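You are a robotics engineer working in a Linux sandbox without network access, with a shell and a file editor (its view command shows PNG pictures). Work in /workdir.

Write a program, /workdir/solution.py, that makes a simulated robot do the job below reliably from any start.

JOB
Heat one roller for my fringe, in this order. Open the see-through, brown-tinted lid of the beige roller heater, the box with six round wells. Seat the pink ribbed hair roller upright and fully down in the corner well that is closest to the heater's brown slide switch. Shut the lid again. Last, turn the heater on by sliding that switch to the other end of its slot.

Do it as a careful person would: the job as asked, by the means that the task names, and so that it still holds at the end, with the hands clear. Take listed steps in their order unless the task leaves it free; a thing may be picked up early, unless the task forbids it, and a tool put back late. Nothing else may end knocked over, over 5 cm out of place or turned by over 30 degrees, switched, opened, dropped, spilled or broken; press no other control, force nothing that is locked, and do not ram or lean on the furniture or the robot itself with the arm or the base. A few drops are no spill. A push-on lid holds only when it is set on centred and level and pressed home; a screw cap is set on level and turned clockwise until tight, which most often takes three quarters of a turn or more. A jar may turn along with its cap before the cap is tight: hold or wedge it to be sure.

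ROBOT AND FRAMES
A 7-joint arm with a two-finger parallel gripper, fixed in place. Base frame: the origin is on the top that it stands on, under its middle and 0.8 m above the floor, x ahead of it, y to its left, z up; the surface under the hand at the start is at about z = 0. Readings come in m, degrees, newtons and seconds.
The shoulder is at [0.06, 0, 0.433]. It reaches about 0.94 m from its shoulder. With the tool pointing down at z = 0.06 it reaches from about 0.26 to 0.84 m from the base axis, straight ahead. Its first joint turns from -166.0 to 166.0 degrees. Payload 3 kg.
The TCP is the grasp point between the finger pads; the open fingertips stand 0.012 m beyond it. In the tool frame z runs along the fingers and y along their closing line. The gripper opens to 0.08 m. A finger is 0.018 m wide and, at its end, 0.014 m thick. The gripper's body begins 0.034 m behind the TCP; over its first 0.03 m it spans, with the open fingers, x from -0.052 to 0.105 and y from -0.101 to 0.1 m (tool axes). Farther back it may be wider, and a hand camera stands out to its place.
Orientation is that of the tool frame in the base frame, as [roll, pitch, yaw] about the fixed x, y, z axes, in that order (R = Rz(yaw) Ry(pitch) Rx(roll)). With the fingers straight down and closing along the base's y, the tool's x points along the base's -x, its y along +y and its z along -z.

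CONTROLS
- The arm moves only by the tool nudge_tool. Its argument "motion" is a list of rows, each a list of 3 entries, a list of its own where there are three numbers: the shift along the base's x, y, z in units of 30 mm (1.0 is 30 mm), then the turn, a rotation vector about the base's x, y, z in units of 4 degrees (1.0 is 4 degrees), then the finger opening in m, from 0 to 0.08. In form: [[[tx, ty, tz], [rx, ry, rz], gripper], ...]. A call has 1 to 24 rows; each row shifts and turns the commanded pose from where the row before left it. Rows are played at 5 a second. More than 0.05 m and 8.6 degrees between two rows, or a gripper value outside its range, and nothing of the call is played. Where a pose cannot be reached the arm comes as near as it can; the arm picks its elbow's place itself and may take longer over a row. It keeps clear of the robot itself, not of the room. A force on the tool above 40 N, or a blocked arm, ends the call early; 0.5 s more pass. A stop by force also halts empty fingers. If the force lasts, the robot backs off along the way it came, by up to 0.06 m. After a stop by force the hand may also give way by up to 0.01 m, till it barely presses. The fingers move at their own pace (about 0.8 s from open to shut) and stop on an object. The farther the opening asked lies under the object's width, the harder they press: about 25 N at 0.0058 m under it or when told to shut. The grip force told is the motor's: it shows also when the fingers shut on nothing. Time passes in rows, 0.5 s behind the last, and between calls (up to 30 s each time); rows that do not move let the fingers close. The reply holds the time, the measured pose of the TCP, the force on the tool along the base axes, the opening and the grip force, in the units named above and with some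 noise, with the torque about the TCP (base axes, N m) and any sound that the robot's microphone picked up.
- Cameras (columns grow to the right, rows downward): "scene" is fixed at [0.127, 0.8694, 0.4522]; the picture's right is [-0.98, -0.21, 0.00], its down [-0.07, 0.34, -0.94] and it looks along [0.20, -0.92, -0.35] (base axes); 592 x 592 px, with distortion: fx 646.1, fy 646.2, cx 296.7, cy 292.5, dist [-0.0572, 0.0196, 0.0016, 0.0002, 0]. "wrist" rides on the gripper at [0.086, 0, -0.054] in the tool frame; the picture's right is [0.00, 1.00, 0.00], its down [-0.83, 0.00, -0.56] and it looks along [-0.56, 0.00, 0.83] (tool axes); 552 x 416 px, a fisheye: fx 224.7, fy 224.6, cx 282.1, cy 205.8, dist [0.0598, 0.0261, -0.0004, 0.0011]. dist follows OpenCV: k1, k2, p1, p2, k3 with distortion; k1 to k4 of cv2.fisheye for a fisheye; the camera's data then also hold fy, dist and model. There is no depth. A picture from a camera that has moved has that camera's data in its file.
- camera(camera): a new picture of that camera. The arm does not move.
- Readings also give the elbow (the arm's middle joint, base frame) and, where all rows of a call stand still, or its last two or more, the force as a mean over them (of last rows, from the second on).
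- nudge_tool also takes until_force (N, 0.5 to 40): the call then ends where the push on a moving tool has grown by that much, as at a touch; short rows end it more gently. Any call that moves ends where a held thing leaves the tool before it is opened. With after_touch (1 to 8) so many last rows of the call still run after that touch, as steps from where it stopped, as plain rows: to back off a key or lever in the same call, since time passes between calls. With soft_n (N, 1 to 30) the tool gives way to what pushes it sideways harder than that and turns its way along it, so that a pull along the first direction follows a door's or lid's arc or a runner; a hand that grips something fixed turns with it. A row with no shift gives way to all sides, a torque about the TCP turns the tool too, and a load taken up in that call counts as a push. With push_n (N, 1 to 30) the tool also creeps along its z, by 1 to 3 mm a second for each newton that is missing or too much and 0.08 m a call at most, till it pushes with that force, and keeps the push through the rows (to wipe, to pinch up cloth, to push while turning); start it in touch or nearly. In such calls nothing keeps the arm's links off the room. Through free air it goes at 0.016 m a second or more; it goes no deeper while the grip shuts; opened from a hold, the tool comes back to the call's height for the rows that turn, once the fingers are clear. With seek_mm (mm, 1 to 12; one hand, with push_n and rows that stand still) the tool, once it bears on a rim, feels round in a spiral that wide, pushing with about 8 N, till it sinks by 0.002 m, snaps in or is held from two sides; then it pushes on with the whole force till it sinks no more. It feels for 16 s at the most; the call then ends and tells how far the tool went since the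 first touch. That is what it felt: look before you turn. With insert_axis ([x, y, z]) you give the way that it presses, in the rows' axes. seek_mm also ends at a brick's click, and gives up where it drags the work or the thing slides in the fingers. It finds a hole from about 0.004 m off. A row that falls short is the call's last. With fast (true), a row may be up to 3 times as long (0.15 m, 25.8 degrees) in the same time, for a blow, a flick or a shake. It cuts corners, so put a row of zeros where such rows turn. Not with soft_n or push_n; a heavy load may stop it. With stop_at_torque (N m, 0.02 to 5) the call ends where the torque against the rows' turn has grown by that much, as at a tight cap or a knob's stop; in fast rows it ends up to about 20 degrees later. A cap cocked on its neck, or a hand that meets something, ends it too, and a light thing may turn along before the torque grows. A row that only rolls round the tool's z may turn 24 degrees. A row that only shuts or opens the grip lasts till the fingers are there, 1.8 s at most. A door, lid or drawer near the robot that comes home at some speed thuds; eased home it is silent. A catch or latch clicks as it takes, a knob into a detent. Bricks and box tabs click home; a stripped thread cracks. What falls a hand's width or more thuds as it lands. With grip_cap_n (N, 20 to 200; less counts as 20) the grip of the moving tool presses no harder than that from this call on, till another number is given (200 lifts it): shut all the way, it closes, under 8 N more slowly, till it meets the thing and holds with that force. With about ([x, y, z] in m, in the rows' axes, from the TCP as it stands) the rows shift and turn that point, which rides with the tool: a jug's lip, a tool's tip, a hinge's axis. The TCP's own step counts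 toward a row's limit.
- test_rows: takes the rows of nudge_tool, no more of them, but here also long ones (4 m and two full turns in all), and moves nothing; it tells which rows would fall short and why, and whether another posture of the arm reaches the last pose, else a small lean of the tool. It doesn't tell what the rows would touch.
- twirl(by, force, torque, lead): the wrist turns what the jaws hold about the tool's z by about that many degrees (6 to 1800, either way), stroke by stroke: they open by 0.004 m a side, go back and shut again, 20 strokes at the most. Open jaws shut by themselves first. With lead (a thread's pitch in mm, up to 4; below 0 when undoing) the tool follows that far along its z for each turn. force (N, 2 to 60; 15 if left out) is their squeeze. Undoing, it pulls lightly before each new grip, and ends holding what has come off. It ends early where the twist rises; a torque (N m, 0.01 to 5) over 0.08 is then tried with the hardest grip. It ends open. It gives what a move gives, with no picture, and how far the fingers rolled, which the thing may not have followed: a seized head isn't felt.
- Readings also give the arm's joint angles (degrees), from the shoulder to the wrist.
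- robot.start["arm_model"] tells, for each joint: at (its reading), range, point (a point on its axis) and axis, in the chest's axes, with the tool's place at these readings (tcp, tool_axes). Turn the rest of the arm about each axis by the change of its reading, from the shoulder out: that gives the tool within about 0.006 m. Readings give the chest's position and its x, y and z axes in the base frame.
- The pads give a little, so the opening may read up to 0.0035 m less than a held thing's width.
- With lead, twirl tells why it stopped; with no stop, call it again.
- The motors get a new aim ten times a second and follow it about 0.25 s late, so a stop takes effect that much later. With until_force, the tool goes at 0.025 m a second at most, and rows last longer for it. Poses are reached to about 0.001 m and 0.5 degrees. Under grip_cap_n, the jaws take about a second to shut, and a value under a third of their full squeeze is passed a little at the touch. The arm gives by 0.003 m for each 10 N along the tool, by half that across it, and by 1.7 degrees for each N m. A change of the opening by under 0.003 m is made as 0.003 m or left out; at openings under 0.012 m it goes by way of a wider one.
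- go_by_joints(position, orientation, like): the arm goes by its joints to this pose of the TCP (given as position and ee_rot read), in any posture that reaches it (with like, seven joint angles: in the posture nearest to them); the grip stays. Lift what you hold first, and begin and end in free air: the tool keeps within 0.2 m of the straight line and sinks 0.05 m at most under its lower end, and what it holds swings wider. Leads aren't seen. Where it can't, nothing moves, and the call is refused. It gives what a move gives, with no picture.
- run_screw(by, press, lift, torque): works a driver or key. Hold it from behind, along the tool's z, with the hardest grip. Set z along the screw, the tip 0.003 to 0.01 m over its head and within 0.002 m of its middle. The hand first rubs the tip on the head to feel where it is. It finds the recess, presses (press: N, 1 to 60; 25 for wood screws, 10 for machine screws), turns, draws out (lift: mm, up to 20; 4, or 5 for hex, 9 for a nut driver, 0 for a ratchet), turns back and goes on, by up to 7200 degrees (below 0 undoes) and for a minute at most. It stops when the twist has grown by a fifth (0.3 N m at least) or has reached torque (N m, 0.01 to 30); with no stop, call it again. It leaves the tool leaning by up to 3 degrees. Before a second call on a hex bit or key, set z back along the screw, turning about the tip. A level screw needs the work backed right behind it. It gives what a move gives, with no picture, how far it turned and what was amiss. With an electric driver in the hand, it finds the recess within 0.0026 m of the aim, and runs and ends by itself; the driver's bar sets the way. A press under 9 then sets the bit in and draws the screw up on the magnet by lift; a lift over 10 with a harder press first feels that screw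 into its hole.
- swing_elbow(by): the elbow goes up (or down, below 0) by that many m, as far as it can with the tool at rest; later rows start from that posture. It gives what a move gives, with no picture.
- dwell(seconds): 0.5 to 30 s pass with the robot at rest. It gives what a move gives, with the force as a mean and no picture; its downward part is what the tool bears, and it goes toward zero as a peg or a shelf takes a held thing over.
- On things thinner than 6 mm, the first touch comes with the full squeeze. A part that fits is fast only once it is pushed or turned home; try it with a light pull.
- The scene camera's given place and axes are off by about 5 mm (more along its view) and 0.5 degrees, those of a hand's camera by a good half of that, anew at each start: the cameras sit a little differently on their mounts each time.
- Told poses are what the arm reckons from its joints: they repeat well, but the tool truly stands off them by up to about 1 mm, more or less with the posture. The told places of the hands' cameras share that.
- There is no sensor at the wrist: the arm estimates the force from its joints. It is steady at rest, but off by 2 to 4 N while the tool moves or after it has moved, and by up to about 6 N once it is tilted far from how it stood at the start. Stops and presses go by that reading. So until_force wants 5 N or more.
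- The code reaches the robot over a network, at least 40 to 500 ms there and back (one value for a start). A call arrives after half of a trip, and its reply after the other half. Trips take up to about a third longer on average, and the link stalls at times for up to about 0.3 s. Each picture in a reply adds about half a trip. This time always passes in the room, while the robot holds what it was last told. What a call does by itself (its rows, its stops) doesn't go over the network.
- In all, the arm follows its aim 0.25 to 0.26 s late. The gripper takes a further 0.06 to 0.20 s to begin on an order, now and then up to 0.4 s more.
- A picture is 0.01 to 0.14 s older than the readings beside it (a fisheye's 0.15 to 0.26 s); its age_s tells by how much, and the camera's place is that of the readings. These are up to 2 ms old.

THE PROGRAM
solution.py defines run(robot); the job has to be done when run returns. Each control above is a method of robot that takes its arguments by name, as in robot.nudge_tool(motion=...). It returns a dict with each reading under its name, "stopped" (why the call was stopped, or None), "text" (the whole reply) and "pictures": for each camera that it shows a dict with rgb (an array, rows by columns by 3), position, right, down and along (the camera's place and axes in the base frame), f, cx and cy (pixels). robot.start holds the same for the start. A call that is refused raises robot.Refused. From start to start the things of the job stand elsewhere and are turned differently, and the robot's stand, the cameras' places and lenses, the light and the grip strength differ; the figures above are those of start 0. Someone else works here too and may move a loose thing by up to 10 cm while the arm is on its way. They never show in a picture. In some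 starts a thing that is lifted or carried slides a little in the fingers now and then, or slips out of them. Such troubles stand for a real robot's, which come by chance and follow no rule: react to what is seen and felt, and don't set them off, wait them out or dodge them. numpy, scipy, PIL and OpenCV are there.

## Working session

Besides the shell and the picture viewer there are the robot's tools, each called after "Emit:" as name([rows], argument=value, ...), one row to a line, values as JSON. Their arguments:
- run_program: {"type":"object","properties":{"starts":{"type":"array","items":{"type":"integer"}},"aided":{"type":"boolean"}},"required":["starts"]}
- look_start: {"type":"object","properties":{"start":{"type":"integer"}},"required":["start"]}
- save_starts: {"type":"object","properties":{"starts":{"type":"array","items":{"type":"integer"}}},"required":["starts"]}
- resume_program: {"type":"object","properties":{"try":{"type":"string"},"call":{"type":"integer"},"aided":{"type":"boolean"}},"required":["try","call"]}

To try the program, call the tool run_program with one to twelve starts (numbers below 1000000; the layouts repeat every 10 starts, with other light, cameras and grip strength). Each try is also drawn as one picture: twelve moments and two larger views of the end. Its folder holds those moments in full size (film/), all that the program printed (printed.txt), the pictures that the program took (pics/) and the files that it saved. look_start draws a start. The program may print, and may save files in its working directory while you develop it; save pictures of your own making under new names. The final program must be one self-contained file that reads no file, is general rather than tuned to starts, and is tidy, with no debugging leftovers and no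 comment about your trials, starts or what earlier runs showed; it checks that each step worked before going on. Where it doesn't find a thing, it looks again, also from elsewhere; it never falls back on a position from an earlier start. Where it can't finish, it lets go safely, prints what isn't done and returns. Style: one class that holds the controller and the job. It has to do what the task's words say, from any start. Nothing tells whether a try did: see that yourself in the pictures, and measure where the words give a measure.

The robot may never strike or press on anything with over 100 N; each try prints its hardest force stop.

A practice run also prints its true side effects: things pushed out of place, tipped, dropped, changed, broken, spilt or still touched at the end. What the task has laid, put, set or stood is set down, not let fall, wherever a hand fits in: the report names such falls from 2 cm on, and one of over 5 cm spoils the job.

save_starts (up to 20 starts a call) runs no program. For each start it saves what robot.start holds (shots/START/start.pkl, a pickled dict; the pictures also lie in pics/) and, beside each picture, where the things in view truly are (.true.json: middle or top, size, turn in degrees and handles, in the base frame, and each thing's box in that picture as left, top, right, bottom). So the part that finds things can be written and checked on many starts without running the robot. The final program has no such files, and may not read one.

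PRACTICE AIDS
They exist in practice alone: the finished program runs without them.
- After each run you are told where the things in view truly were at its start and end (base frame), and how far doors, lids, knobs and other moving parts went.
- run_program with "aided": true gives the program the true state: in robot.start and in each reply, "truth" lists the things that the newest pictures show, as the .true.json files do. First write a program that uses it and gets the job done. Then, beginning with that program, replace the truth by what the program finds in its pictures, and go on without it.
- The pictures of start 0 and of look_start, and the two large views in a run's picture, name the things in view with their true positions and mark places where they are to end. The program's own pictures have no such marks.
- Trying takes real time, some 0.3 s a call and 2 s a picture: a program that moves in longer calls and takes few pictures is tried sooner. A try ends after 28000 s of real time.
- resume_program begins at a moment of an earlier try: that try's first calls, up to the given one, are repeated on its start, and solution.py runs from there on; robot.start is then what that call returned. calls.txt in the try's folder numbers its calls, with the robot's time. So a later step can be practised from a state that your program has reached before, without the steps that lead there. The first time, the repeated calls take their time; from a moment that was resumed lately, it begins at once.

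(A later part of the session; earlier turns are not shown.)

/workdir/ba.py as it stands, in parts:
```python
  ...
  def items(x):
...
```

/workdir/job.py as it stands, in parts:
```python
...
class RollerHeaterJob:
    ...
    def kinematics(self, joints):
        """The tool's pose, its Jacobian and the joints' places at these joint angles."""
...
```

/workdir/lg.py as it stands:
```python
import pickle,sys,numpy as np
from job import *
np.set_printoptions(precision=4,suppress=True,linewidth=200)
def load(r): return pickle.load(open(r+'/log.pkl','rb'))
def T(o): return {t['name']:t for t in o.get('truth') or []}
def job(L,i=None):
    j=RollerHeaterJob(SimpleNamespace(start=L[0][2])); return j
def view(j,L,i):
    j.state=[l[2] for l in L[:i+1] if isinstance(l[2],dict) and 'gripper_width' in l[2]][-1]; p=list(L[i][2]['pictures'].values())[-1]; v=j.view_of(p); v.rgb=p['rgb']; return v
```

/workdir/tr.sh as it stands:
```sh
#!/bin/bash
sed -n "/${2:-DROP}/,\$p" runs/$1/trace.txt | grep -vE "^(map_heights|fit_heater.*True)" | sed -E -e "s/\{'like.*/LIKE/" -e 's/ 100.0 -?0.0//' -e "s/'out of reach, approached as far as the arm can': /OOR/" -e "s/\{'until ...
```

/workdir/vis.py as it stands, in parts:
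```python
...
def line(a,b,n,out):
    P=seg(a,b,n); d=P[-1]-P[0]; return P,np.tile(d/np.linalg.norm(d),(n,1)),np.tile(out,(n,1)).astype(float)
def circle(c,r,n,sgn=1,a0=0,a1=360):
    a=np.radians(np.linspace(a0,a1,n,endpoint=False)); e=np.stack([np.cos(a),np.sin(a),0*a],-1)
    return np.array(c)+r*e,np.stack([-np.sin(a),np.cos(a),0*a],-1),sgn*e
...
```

```bash
cd /workdir && ./tr.sh 014_start28 'DROP' 150 | grep -v "^fit_roller\|^limber True" | head -75
```

```text
DROP at carry 3
 #70 99s [-0.030 -0.159 0.132] F [ 0. 0. -1.] w 0.032 38 q [ 62 20 -7 150 12 10 88] 
 #71 100s [-0.017 -0.186 0.131] F [1. 1. 0.] w 0.049 0 q [ 65 19 -7 151 12 10 92] 
 #72 101s [-0.018 -0.186 0.131] F [1. 1. 0.] w 0.0 19 q [ 65 19 -7 151 12 10 92] 
 #73 103s [-0.017 -0.186 0.275] F [ 0. -0. -1.] w 0.079 0 q [ 69 -7 -14 153 -3 34 104] 
 #74 106s [-0.017 -0.186 0.275] F [1. 0. 0.] w 0.079 0 q [ 21 -9 36 153 9 34 95] LIKE
 #75 107s [-0.017 -0.186 0.275] F [ 1. 1. -0.] w 0.079 0 q [ -3 -14 62 153 21 36 86] LIKE
 REFUSED go_by_joints it found no way there; nothing moved
 #77 109s [-0.017 -0.096 0.275] F [-0. -0. -1.] w 0.079 0 q [ -8 -13 54 154 19 34 75] 
 #80 111s [ 0.052 -0.189 0.275 ] F [-1. 1. -0.] w 0.079 0 q [ 12 -28 53 164 36 39 78] 
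 #83 114s [-0.018 -0.266 0.275 ] F [ 0. 0. -0.] w 0.079 0 q [ -7 -12 75 148 19 36 98] 
 #86 116s [-0.019 -0.265 0.274] F [1. 1. 0.] w 0.079 0 q [-13 -18 82 148 29 39 90] LIKE
 #87 118s [-0.118 -0.186 0.274] F [ 1. -0. 1.] w 0.079 0 q [-58 -21 112 134 29 42 78] 
locate_roller c [0.233 0.377 0.016 ] ax [-0.889 0.458 0.02 ]
can_follow True
choose_grip (np.float64(197.92692651782), 44, 0.046, np.float64(0.0648186445714689))
 #91 126s [-0.020 -0.255 0.274] F [ 0. 1. -1.] w 0.046 0 q [-52 8 115 149 -13 35 -39] 
 #92 131s [ 0.003 -0.273 0.070] F [ 0. -1. 0.] w 0.046 0 q [-61 -44 145 136 -32 30 -34] 
 #95 133s [ 0.002 -0.269 0.072] F [ 1. -2. -1.] w 0.046 0 q [-61 -44 145 136 -32 30 -34] 
 #96 136s [ 0.002 -0.269 0.018] F [-0. -2. 1.] w 0.046 0 q [-63 -53 148 131 -30 26 -32] 
 #97 137s [ 0.002 -0.269 0.017] F [ 0. -2. 0.] w 0.046 0 q [-63 -53 148 131 -30 26 -32] 
 #98 139s [ 0.003 -0.270 0.017] F [ 0. -2. 1.] w 0.032 38 q [-63 -53 148 131 -30 26 -32] 
 #99 140s [ 0.003 -0.270 0.031] F [-0. -1. -1.] w 0.032 38 q [-62 -51 147 133 -30 27 -32] 
roller_in_hand c [0.014 0.000 0.014] ax [-0.723 -0.006 -0.691]
pick_roller c [0.014 0.000 0.014] ax [-0.723 -0.006 -0.691]
 #102 144s [ 0.003 -0.270 0.086] F [-1. -2. -1.] w 0.032 38 q [-60 -41 144 138 -33 32 -34] 
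 REFUSED go_by_joints it found no way there; nothing moved
 #104 146s [ 0.003 -0.211 0.086 ] F [-0. -2. -1.] w 0.032 38 q [-60 -42 138 143 -37 23 -33] 
 REFUSED go_by_joints it found no way there; nothing moved
 REFUSED go_by_joints it found no way there; nothing moved
LOWMARGIN -22
 #107 149s [ 0.003 -0.271 0.146] F [ 0. -1. -1.] w 0.032 37 q [-54 -32 137 141 -33 38 -38] 
 #108 154s [ 0.002 -0.270 0.051] F [ 1. -1. 0.] w 0.032 38 q [-61 -48 146 134 -30 28 -34] 
 #109 156s [ 0.003 -0.270 0.017] F [ 0. -2. 2.] w 0.032 37 q [-62 -54 148 131 -28 26 -33] 
 #110 158s [ 0.003 -0.270 0.017] F [-0. -2. 1.] w 0.048 0 q [-62 -54 148 131 -28 26 -33] 
 #111 159s [ 0.002 -0.270 0.061] F [-0. -1. -0.] w 0.048 0 q [-60 -46 144 136 -29 29 -35] 
 #112 162s [ 0.003 -0.270 0.275] F [ 0. -0. -1.] w 0.048 0 q [-45 -5 127 143 -44 60 -39] 
 #113 167s [-0.077 -0.138 0.275] F [ 1. 1. -1.] w 0.079 0 q [-65 -31 107 126 36 72 24] 
 #114 169s [-0.099 -0.101 0.276 ] F [ 2. -0. 0.] w 0.079 0 q [-52 -38 96 136 52 52 54] 
 #117 173s [ 0.000 -0.190 0.274] F [-0. 0. -1.] w 0.079 0 q [-12 -29 75 154 43 43 71] 
 #120 176s [-0.100 -0.269 0.274] F [ 1. -0. 0.] w 0.079 0 q [-43 -29 106 132 40 47 81] 
 #123 179s [-0.2 -0.19 0.274] F [ 1. -0. 0.] w 0.079 0 q [-69 -39 117 115 43 54 70] 
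locate_roller c [0.234 0.378 0.014] ax [-0.887 0.462 -0.016]
 #126 183s [-0.004 -0.163 0.275] F [ 0. -0. -1.] w 0.079 0 q [-15 -28 74 154 42 43 68] 
 #129 186s [ 0.066 -0.263 0.275] F [-1. 1. -0.] w 0.079 0 q [ 11 -35 68 160 48 46 82] 
 #132 188s [-0.004 -0.334 0.274] F [ 0. 0. -1.] w 0.079 0 q [-13 -25 90 144 38 43 92] 
 #135 191s [-0.103 -0.254 0.275] F [-0. 1. -0.] w 0.079 0 q [-46 -27 107 132 37 46 80] 
locate_roller c [0.234 0.378 0.015] ax [-0.883 0.468 0.021]
can_follow True
choose_grip (np.float64(197.2468283003883), 44, 0.046, np.float64(0.0))
 #139 200s [-0.019 -0.268 0.275] F [-0. 0. -1.] w 0.046 0 q [-44 10 108 149 -16 35 -34] 
 #140 204s [ 0.000 -0.273 0.070] F [-0. -1. 1.] w 0.046 0 q [-57 -46 142 136 -25 30 -38] 
 #143 206s [ 0.000 -0.270 0.072] F [ 0. -1. -1.] w 0.046 0 q [-57 -46 142 136 -25 29 -38] 
 #144 207s [ 0.001 -0.270 0.072] F [ 0. -0. -0.] w 0.046 0 q [-57 -46 142 136 -25 29 -38] 
 #145 210s [ 0.002 -0.270 0.018] F [-0. -2. 1.] w 0.046 0 q [-60 -54 146 131 -23 26 -37] 
 #146 211s [ 0.002 -0.270 0.016] F [-0. -2. 0.] w 0.046 0 q [-60 -55 146 131 -22 26 -36] 
 #147 212s [ 0.001 -0.270 0.017] F [-0. -3. -0.] w 0.046 0 q [-60 -55 146 131 -23 25 -37] 
 #148 214s [ 0.001 -0.270 0.017] F [-0. -3. 0.] w 0.032 38 q [-60 -55 146 131 -23 25 -37] 
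 #149 215s [ 0.001 -0.270 0.031] F [ 1. -0. -2.] w 0.032 38 q [-59 -52 145 133 -23 26 -37] 
roller_in_hand c [ 0.014 -0. 0.013] ax [-0.73 -0. -0.684]
pick_roller c [ 0.014 -0. 0.013] ax [-0.73 -0. -0.684]
 #152 218s [ 0.001 -0.27 0.086] F [-1. -1. -2.] w 0.032 38 q [-56 -44 140 138 -25 30 -40] 
 REFUSED go_by_joints it found no way there; nothing moved
 #154 221s [ 0.001 -0.211 0.086] F [ 1. -2. -1.] w 0.032 38 q [-57 -45 136 144 -29 22 -39] 
 REFUSED go_by_joints it found no way there; nothing moved
 REFUSED go_by_joints it found no way there; nothing moved
LOWMARGIN -20
 #157 224s [ 0.001 -0.270 0.145 ] F [ 0. -1. -2.] w 0.032 38 q [-51 -33 135 141 -29 36 -41] 
 #158 229s [ 0.001 -0.270 0.049] F [-1. -2. 1.] w 0.032 38 q [-58 -50 144 134 -24 27 -38] 
 #159 232s [ 0.000 -0.270 0.017] F [ 1. -2. 1.] w 0.032 38 q [-60 -55 146 131 -22 25 -37] 
 #160 233s [ 0.000 -0.270 0.017 ] F [ 1. -2. 1.] w 0.048 0 q [-60 -55 146 131 -22 25 -37] 
 #161 234s [ 0.001 -0.270 0.061] F [ 0. -1. -1.] w 0.048 0 q [-58 -48 143 136 -25 28 -38] 
 #162 237s [ 0.001 -0.270 0.275] F [ 0. -1. -1.] w 0.048 0 q [-36 -6 118 143 -42 58 -41] 
 #163 242s [-0.078 -0.138 0.276] F [ 1. 0. -0.] w 0.079 0 q [-63 -35 105 126 40 75 21] 
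 #164 244s [-0.101 -0.101 0.275] F [ 1. -0. -1.] w 0.079 0 q [-52 -43 95 135 56 56 51] 
```

```bash
cd /workdir && ./tr.sh 014_start23 'survey' 190 | grep -v "^fit_roller\|^limber True\|measure" | awk 'NR>24' | head -75
```

```text
 #41 69s [-0.000 0.060 0.274] F [ 0. -0. -0.] w 0.079 0 q [132 36 -99 151 51 48 37] LIKE
 #42 70s [-0.000 0.060 0.274] F [-0. 0. 0.] w 0.079 0 q [127 64 -96 148 71 71 25] LIKE
 #43 72s [-0.000 0.060 0.274] F [-0. -0. 1.] w 0.079 0 q [126 69 -96 148 73 75 24] LIKE
 #44 74s [-0.1 -0.100 0.274] F [ 3. -0. 1.] w 0.079 0 q [134 57 -88 134 66 67 51] 
 #47 78s [-0.099 -0.099 0.273] F [ 2. -0. 2.] w 0.079 0 q [132 31 -81 136 44 47 63] LIKE
 #48 79s [-0.099 -0.099 0.274] F [ 2. -1. 1.] w 0.079 0 q [123 15 -72 138 24 39 77] LIKE
 #49 81s [-0.099 -0.099 0.274] F [ 3. -1. 0.] w 0.079 0 q [104 7 -53 139 10 37 87] LIKE
 #50 83s [-0.099 -0.099 0.274] F [ 2. -1. -1.] w 0.079 0 q [ 62 4 -12 139 2 36 93] LIKE
 #51 86s [-0.099 -0.099 0.273] F [ 4. -1. -1.] w 0.079 0 q [ 12 5 37 139 -5 36 98] LIKE
 #52 87s [ 0.000 -0.189 0.274] F [ 2. 1. -0.] w 0.079 0 q [ 22 -10 43 154 13 34 99] 
 #55 91s [-0.000 -0.188 0.274] F [ 1. -0. 0.] w 0.079 0 q [ 0 -18 67 153 28 38 88] LIKE
 #56 92s [-0.000 -0.189 0.274] F [2. 0. 1.] w 0.079 0 q [ -9 -27 77 152 41 43 79] LIKE
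 #57 94s [-0.100 -0.269 0.274] F [ 2. -1. 1.] w 0.079 0 q [-43 -30 110 128 39 48 86] 
 #60 98s [-0.200 -0.190 0.274] F [ 3. -1. 0.] w 0.079 0 q [-66 -39 118 113 43 55 75] 
locate_roller c [0.326 0.448 0.032] ax [ 0.001 -0.006 1. ]
limber False
 #63 102s [-0.199 -0.191 0.274] F [ 2. -0. -1.] w 0.079 0 q [-61 -47 110 112 52 60 70] LIKE
can_follow True
choose_grip (np.float64(-45.0000000000002), 0, 0.06099999999999995, np.float64(0.084087156937197))
 #65 106s [-0.119 -0.187 0.097 ] F [ 2. -1. -0.] w 0.061 0 q [-59 -60 124 123 78 48 101] 
 #68 109s [-0.121 -0.188 0.099 ] F [ 2. -1. -1.] w 0.061 0 q [-59 -61 123 122 77 48 102] 
 #69 113s [-0.120 -0.188 0.043] F [ 0. -1. 1.] w 0.061 0 q [-63 -66 129 118 83 46 100] 
 #70 114s [-0.120 -0.188 0.043] F [ 1. -0. 1.] w 0.061 0 q [-63 -66 129 118 84 45 99] 
 #71 115s [-0.121 -0.188 0.044] F [1. 0. 0.] w 0.061 0 q [-63 -66 129 118 83 46 100] 
 #72 116s [-0.121 -0.188 0.044] F [1. 0. 1.] w 0.032 21 q [-63 -66 129 118 83 46 100] 
 #73 118s [-0.121 -0.187 0.060] F [ 2. -1. -1.] w 0.032 20 q [-62 -65 127 119 81 46 101] 
roller_in_hand c [-0.001 -0.000 0.012] ax [-0.001 0.003 -1. ]
pick_roller c [-0.001 -0.000 0.012] ax [-0.001 0.003 -1. ]
 #76 122s [-0.120 -0.188 0.132] F [ 3. -1. -0.] w 0.032 20 q [-56 -58 119 124 74 50 104] 
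 #77 124s [-0.031 -0.160 0.131] F [ 3. -0. 1.] w 0.032 21 q [-46 -51 117 141 80 44 96] 
 #78 126s [-0.030 -0.161 0.131] F [ 1. -2. -0.] w 0.032 21 q [-48 -48 119 141 78 42 52] 
DROP at carry 5
 #79 127s [ 0.010 -0.095 0.131] F [ 2. -0. -2.] w 0.032 21 q [-50 -45 117 150 82 40 40] 
 #80 129s [ 0.021 -0.120 0.131] F [1. 1. 0.] w 0.050 0 q [-47 -42 118 151 81 37 44] 
 #81 130s [ 0.021 -0.120 0.131] F [2. 1. 1.] w 0.0 15 q [-47 -42 119 151 82 36 44] 
 #82 132s [ 0.022 -0.120 0.274] F [ 0. -1. 1.] w 0.079 0 q [ -7 -31 68 158 43 44 68] 
 #83 134s [ 0.021 -0.030 0.274] F [ 3. -1. -1.] w 0.079 0 q [-15 -27 62 160 38 40 58] 
 #86 137s [ 0.049 -0.124 0.275] F [ 3. -2. -1.] w 0.079 0 q [ 1 -35 64 163 46 45 68] 
 #89 140s [ 0.021 -0.201 0.274] F [ 3. -1. 0.] w 0.079 0 q [ -3 -31 75 154 44 45 80] 
 #92 144s [-0.079 -0.120 0.274] F [ 3. 0. -0.] w 0.079 0 q [-42 -21 96 141 32 42 74] 
locate_roller c [0.232 0.293 0.015] ax [-0.99 -0.127 0.065]
 #95 149s [-0.078 -0.120 0.274] F [ 3. 1. -2.] w 0.079 0 q [-40 -42 93 138 55 55 60] LIKE
 REFUSED go_by_joints it found no way there; nothing moved
can_follow True
choose_grip (np.float64(52.0190836296048), 0, 0.06099999999999995, np.float64(0.05421102556695925))
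 #98 154s [ 0.057 -0.144 0.073] F [ 2. -3. 0.] w 0.06 0 q [-66 -38 144 149 94 21 -17] 
 #101 156s [ 0.057 -0.143 0.073] F [ 2. -2. 1.] w 0.06 0 q [-66 -38 144 149 94 21 -17] 
 #102 158s [ 0.057 -0.144 0.074] F [ 3. -2. 0.] w 0.06 0 q [-65 -38 144 149 92 21 -15] 
 #103 161s [ 0.058 -0.144 0.021] F [ 1. -1. 0.] w 0.06 0 q [-64 -50 146 143 106 27 -23] TOUCH
 #104 162s [ 0.058 -0.143 0.022] F [ 0. -0. -0.] w 0.06 0 q [-64 -50 146 143 106 27 -23] TOUCH
 #105 163s [ 0.058 -0.142 0.021 ] F [ 4. -0. 7.] w 0.06 0 q [-64 -51 146 143 105 27 -22] 
 #106 164s [ 0.058 -0.142 0.020] F [ 7. 2. 14.] w 0.06 0 q [-64 -51 146 142 104 26 -21] 
 #107 166s [ 0.058 -0.143 0.020] F [ 7. 1. 19.] w 0.031 21 q [-64 -51 146 142 104 26 -21] 
 #108 168s [ 0.057 -0.144 0.030] F [1. 0. 1.] w 0.031 21 q [-64 -49 144 144 104 27 -22] 
 #109 169s [ 0.058 -0.143 0.035] F [ 0. -0. 1.] w 0.031 21 q [-63 -48 144 144 102 26 -20] 
pick_roller c [0.000 0.000 0.005] ax [ 1. -0.006 -0.001]
 #110 171s [ 0.058 -0.144 0.108] F [ 3. 1. -1.] w 0.031 21 q [-56 -33 134 154 84 23 -8] 
 REFUSED go_by_joints it found no way there; nothing moved
 #112 175s [-0.060 -0.240 0.109] F [ 1. 1. -1.] w 0.031 21 q [-57 -45 132 132 67 34 15] 
 REFUSED go_by_joints it found no way there; nothing moved
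 #114 181s [-0.061 -0.240 0.110] F [ 2. -1. 0.] w 0.031 21 q [ -73 -36 147 134 52 24 -135] 
 #115 183s [-0.060 -0.240 0.110] F [ 2. -1. 0.] w 0.031 21 q [ -57 -45 132 132 68 34 -143] LIKE
 #116 184s [-0.061 -0.240 0.030] F [ 3. -1. 0.] w 0.031 21 q [ -65 -55 142 124 79 31 -150] 
 #117 186s [-0.061 -0.240 0.020] F [ 1. -0. 4.] w 0.031 21 q [ -66 -57 143 123 80 31 -151] 
 #118 188s [-0.061 -0.240 0.019] F [ 2. -1. 1.] w 0.048 0 q [ -66 -57 143 123 80 31 -151] 
 #119 190s [-0.060 -0.240 0.064] F [ 0. -1. 0.] w 0.048 0 q [ -62 -51 138 128 75 32 -148] 
lay_down [-0.06 -0.24]
 #120 192s [-0.060 -0.241 0.274] F [ 0. -1. -0.] w 0.079 0 q [ -30 -27 99 138 39 45 -126] 
 #121 198s [-0.060 -0.165 0.274] F [ 2. -2. -1.] w 0.079 0 q [-32 -30 92 142 43 46 30] 
 #122 200s [-0.060 -0.147 0.274] F [ 2. -2. 0.] w 0.079 0 q [-33 -31 91 142 45 47 69] 
 #125 204s [ 0.040 -0.239 0.274] F [ 2. -1. -0.] w 0.079 0 q [ 3 -33 76 154 47 46 84] 
 #128 207s [-0.059 -0.320 0.274] F [ 2. -1. 0.] w 0.079 0 q [-34 -26 109 132 35 45 95] 
 #131 211s [-0.160 -0.240 0.274] F [ 1. -3. 0.] w 0.079 0 q [-58 -33 118 119 39 51 82] 
locate_roller c [0.246 0.447 0.014] ax [ 0.967 -0.253 -0.001]
can_follow True
```

```bash
cd /workdir && ./tr.sh 014_start23 '#131 ' 210 | grep -v "^fit_roller\|^limber True\|measure" | head -48; python - <<'E'
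from lg import *
L=load('runs/014_start23'); a=L[0][2]['arm_model']
for k,v in a.items(): print(k,np.round(v,3).tolist() if not isinstance(v,str) else v)
print([ (k,v) for k,v in L[70][2].items() if 'allow' in k])
E
```

```text
 #131 211s [-0.160 -0.240 0.274] F [ 1. -3. 0.] w 0.079 0 q [-58 -33 118 119 39 51 82] 
locate_roller c [0.246 0.447 0.014] ax [ 0.967 -0.253 -0.001]
can_follow True
choose_grip (np.float64(30.0296628376224), 45, 0.06099999999999995, np.float64(0.02300264251043576))
 #135 219s [-0.071 -0.227 0.068] F [ 3. -2. -1.] w 0.060 0 q [-90 -52 143 116 77 76 14] 
 #138 222s [-0.071 -0.225 0.070] F [ 3. -2. -1.] w 0.060 0 q [-90 -52 143 116 77 77 13] 
 #139 223s [-0.071 -0.226 0.070] F [ 3. -2. -1.] w 0.060 0 q [-90 -52 143 116 77 77 14] 
 #140 227s [-0.071 -0.227 0.014] F [ 4. -1. 1.] w 0.060 0 q [-91 -61 144 111 83 77 11] 
 #141 228s [-0.070 -0.226 0.014] F [ 4. -1. -0.] w 0.060 0 q [-91 -61 144 111 83 77 11] 
 #142 229s [-0.071 -0.227 0.015] F [ 4. 0. -0.] w 0.060 0 q [-91 -61 144 111 83 78 10] 
 #143 230s [-0.071 -0.227 0.015] F [4. 0. 0.] w 0.032 21 q [-91 -61 144 111 83 78 10] 
 #144 232s [-0.071 -0.226 0.030] F [ 3. -0. 0.] w 0.032 21 q [-90 -60 143 112 82 78 11] 
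roller_in_hand c [ 0.014 -0. 0.013] ax [-0.697 -0.006 -0.717]
pick_roller c [ 0.014 -0. 0.013] ax [-0.697 -0.006 -0.717]
 #147 236s [-0.070 -0.227 0.086 ] F [ 2. 1. -1.] w 0.032 20 q [-86 -52 138 117 78 80 13] 
 #148 237s [-0.071 -0.227 0.086] F [ 0. 0. -2.] w 0.032 21 q [-92 -49 144 117 75 76 14] LIKE
 #149 239s [-0.056 -0.113 0.085] F [ 1. -2. 0.] w 0.032 22 q [-99 -50 139 119 69 80 5] 
 #150 241s [-0.056 -0.113 0.085] F [ 3. -2. 1.] w 0.032 21 q [-104 -47 144 120 65 76 7] LIKE
 #151 243s [-0.029 -0.159 0.141] F [ 1. -2. -0.] w 0.032 21 q [-62 -32 131 144 62 27 29] 
 #152 245s [-0.030 -0.159 0.140] F [ 1. -0. 0.] w 0.032 22 q [-58 -35 127 143 65 30 57] 
 #153 249s [-0.030 -0.159 0.14 ] F [ 1. -1. -1.] w 0.032 22 q [-49 -44 126 139 5 35 118] {OOR"row 7 (row 7: the arm would meet the robot's body; short by 0.0 m and 5.0 degrees)"} 
 REFUSED go_by_joints it found no way there; nothing moved
 REFUSED go_by_joints it found no way there; nothing moved
LOWMARGIN 1
 #156 251s [-0.023 -0.149 0.14 ] F [ 2. -1. 0.] w 0.032 20 q [-49 -44 125 141 5 34 118] {OOR"row 1 (row 1: the arm would meet the robot's body; short by 0.007 m and 0.0 degrees)"} 
 REFUSED go_by_joints it found no way there; nothing moved
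LOWMARGIN 1
 #158 252s [-0.019 -0.143 0.139] F [ 4. -2. 0.] w 0.032 21 q [-48 -45 125 142 5 34 118] {OOR"row 1 (row 1: the arm would meet the robot's body; short by 0.01 m and 0.0 degrees)"} 
 REFUSED go_by_joints it found no way there; nothing moved
LOWMARGIN 1
 #160 254s [-0.019 -0.143 0.139] F [ 4. -2. -0.] w 0.032 21 q [-48 -45 125 142 5 34 118] {OOR"row 1 (row 1: the arm would meet the robot's body; short by 0.007 m and 0.0 degrees)", 'stops so far': 1, 'stopped i
 #161 255s [-0.019 -0.143 0.139] F [ 4. -2. -0.] w 0.032 21 q [-48 -45 125 142 5 34 118] {'stops so far': 1} 
 REFUSED go_by_joints it found no way there; nothing moved
limber False
LOWMARGIN -2
 #163 261s [-0.019 -0.142 0.052] F [ 2. -1. 0.] w 0.031 21 q [-49 -64 133 134 32 31 104] TOUCH
 #164 262s [-0.019 -0.142 0.051] F [ 2. -1. -1.] w 0.031 20 q [-49 -64 133 134 32 31 104] TOUCH
 #165 264s [-0.019 -0.142 0.051] F [ 2. -1. -0.] w 0.048 0 q [-49 -64 133 134 32 31 104] {'stops so far': 1} 
 #166 266s [-0.018 -0.143 0.097 ] F [ 3. -0. -0.] w 0.048 0 q [-49 -54 129 139 19 31 111] {'stops so far': 1} 
 #167 267s [-0.019 -0.143 0.140] F [ 2. -2. -1.] w 0.048 0 q [-48 -44 125 142 5 34 118] {OOR"row 2 (row 2: the arm would meet the robot's body; short by 0.016 m and 0.0 degrees)", 'stops so far': 1} 
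 REFUSED go_by_joints it found no way there; nothing moved
LOWMARGIN 1
 #169 268s [-0.019 -0.143 0.142 ] F [ 2. -1. -1.] w 0.048 0 q [-48 -44 124 142 4 34 118] {OOR"row 1 (row 1: the arm would meet the robot's body; short by 0.025 m and 0.0 degrees)", 'stops so far': 1} 
 REFUSED go_by_joints it found no way there; nothing moved
LOWMARGIN 1
 #171 270s [-0.019 -0.143 0.142 ] F [ 2. -1. -1.] w 0.079 0 q [-48 -44 124 142 4 34 118] {OOR"row 1 (row 1: the arm would meet the robot's body; short by 0.026 m and 0.0 degrees)", 'stops so far': 1} 
 REFUSED go_by_joints it found no way there; nothing moved
LOWMARGIN 1
at [54.8, -35.44, 2.52, 155.55, 1.63, 59.92, 56.02]
range [[-164.0, 164.0], [-99.0, 99.0], [-164.0, 164.0], [6.0, 174.0], [-164.0, 164.0], [-33.0, 179.0], [-209.0, 119.0]]
point [[0.06, 0.0, 0.0], [0.06, 0.0, 0.0], [-0.046, -0.15, 0.258], [-0.01, -0.093, 0.305], [0.197, 0.218, 0.184], [0.197, 0.218, 0.184], [0.246, 0.291, 0.077]]
axis [[0.0, 0.0, 1.0], [-0.817, 0.576, 0.0], [-0.334, -0.474, 0.815], [-0.837, 0.547, -0.026], [0.484, 0.717, -0.502], [-0.829, 0.559, -0.001], [0.0, -0.001, -1.0]]Traceback (most recent call last):
  File "<stdin>", line 3, in <module>
    return _wrapfunc(a, 'round', decimals=decimals, out=out)
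    return _wrapit(obj, method, *args, **kwds)
    result = getattr(arr, method)(*args, **kwds)
numpy._core._exceptions._UFuncOutputCastingError: Cannot cast ufunc 'multiply' output from dtype('float64') to dtype('bool') with casting rule 'same_kind'
```

```bash
cd /workdir && cat > t14.py <<'E'
from lg import *
import glob
import matplotlib; 
E
python -c "import matplotlib" 2>&1 | tail -1
cat > t14.py <<'E'
from lg import *
import glob
A=[];R=[];V=[];B=[]
for d in sorted(glob.glob('runs/0*')):
    try: L=load(d); j=job(L)
    except Exception: continue
    prev=None
    for i,(name,k,o) in enumerate(L):
        if name=='go_by_joints' and k.get('like') is not None:
            q=np.array(k['like']); p=j.kinematics(q)[2]
            if isinstance(o,dict): A.append((*p[2],*p[3],np.abs(q-o['joint angles']).max()))
            else: R.append((*p[2],*p[3],*q))
        if isinstance(o,dict) and 'joint angles' in o:
            p=j.kinematics(np.array(o['joint angles']))[2]
            (B if "robot's body" in o.get('text','') else V).append((*p[2],*p[3],*o['joint angles']))
A,R,V,B=map(np.array,(A,R,V,B)); pickle.dump((A,R,V,B),open('elbows.pkl','wb'))
print('like error pct',np.percentile(A[:,6],[50,90,99,100]))
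im=np.full((700,1400,3),255,np.uint8)
for off,c in ((0,0),(700,3)):
    f=lambda p:(int(off+350+p[c]*1000),int(350-p[c+1]*1000))
    cv2.line(im,(off+350,0),(off+350,700),(200,200,200)); cv2.line(im,(off,350),(off+700,350),(200,200,200))
    for S,col,r in ((V,(170,170,170),1),(A,(0,160,0),3),(B,(255,0,0),4),(R,(0,0,255),4)):
        for p in S: cv2.circle(im,f(p),r,col,-1 if r<4 else 1)
cv2.imwrite('v/el.png',im)
E
python t14.py
```

```text
ModuleNotFoundError: No module named 'matplotlib'
like error pct [ 1.5906  3.2594 15.5646 47.7655]
```

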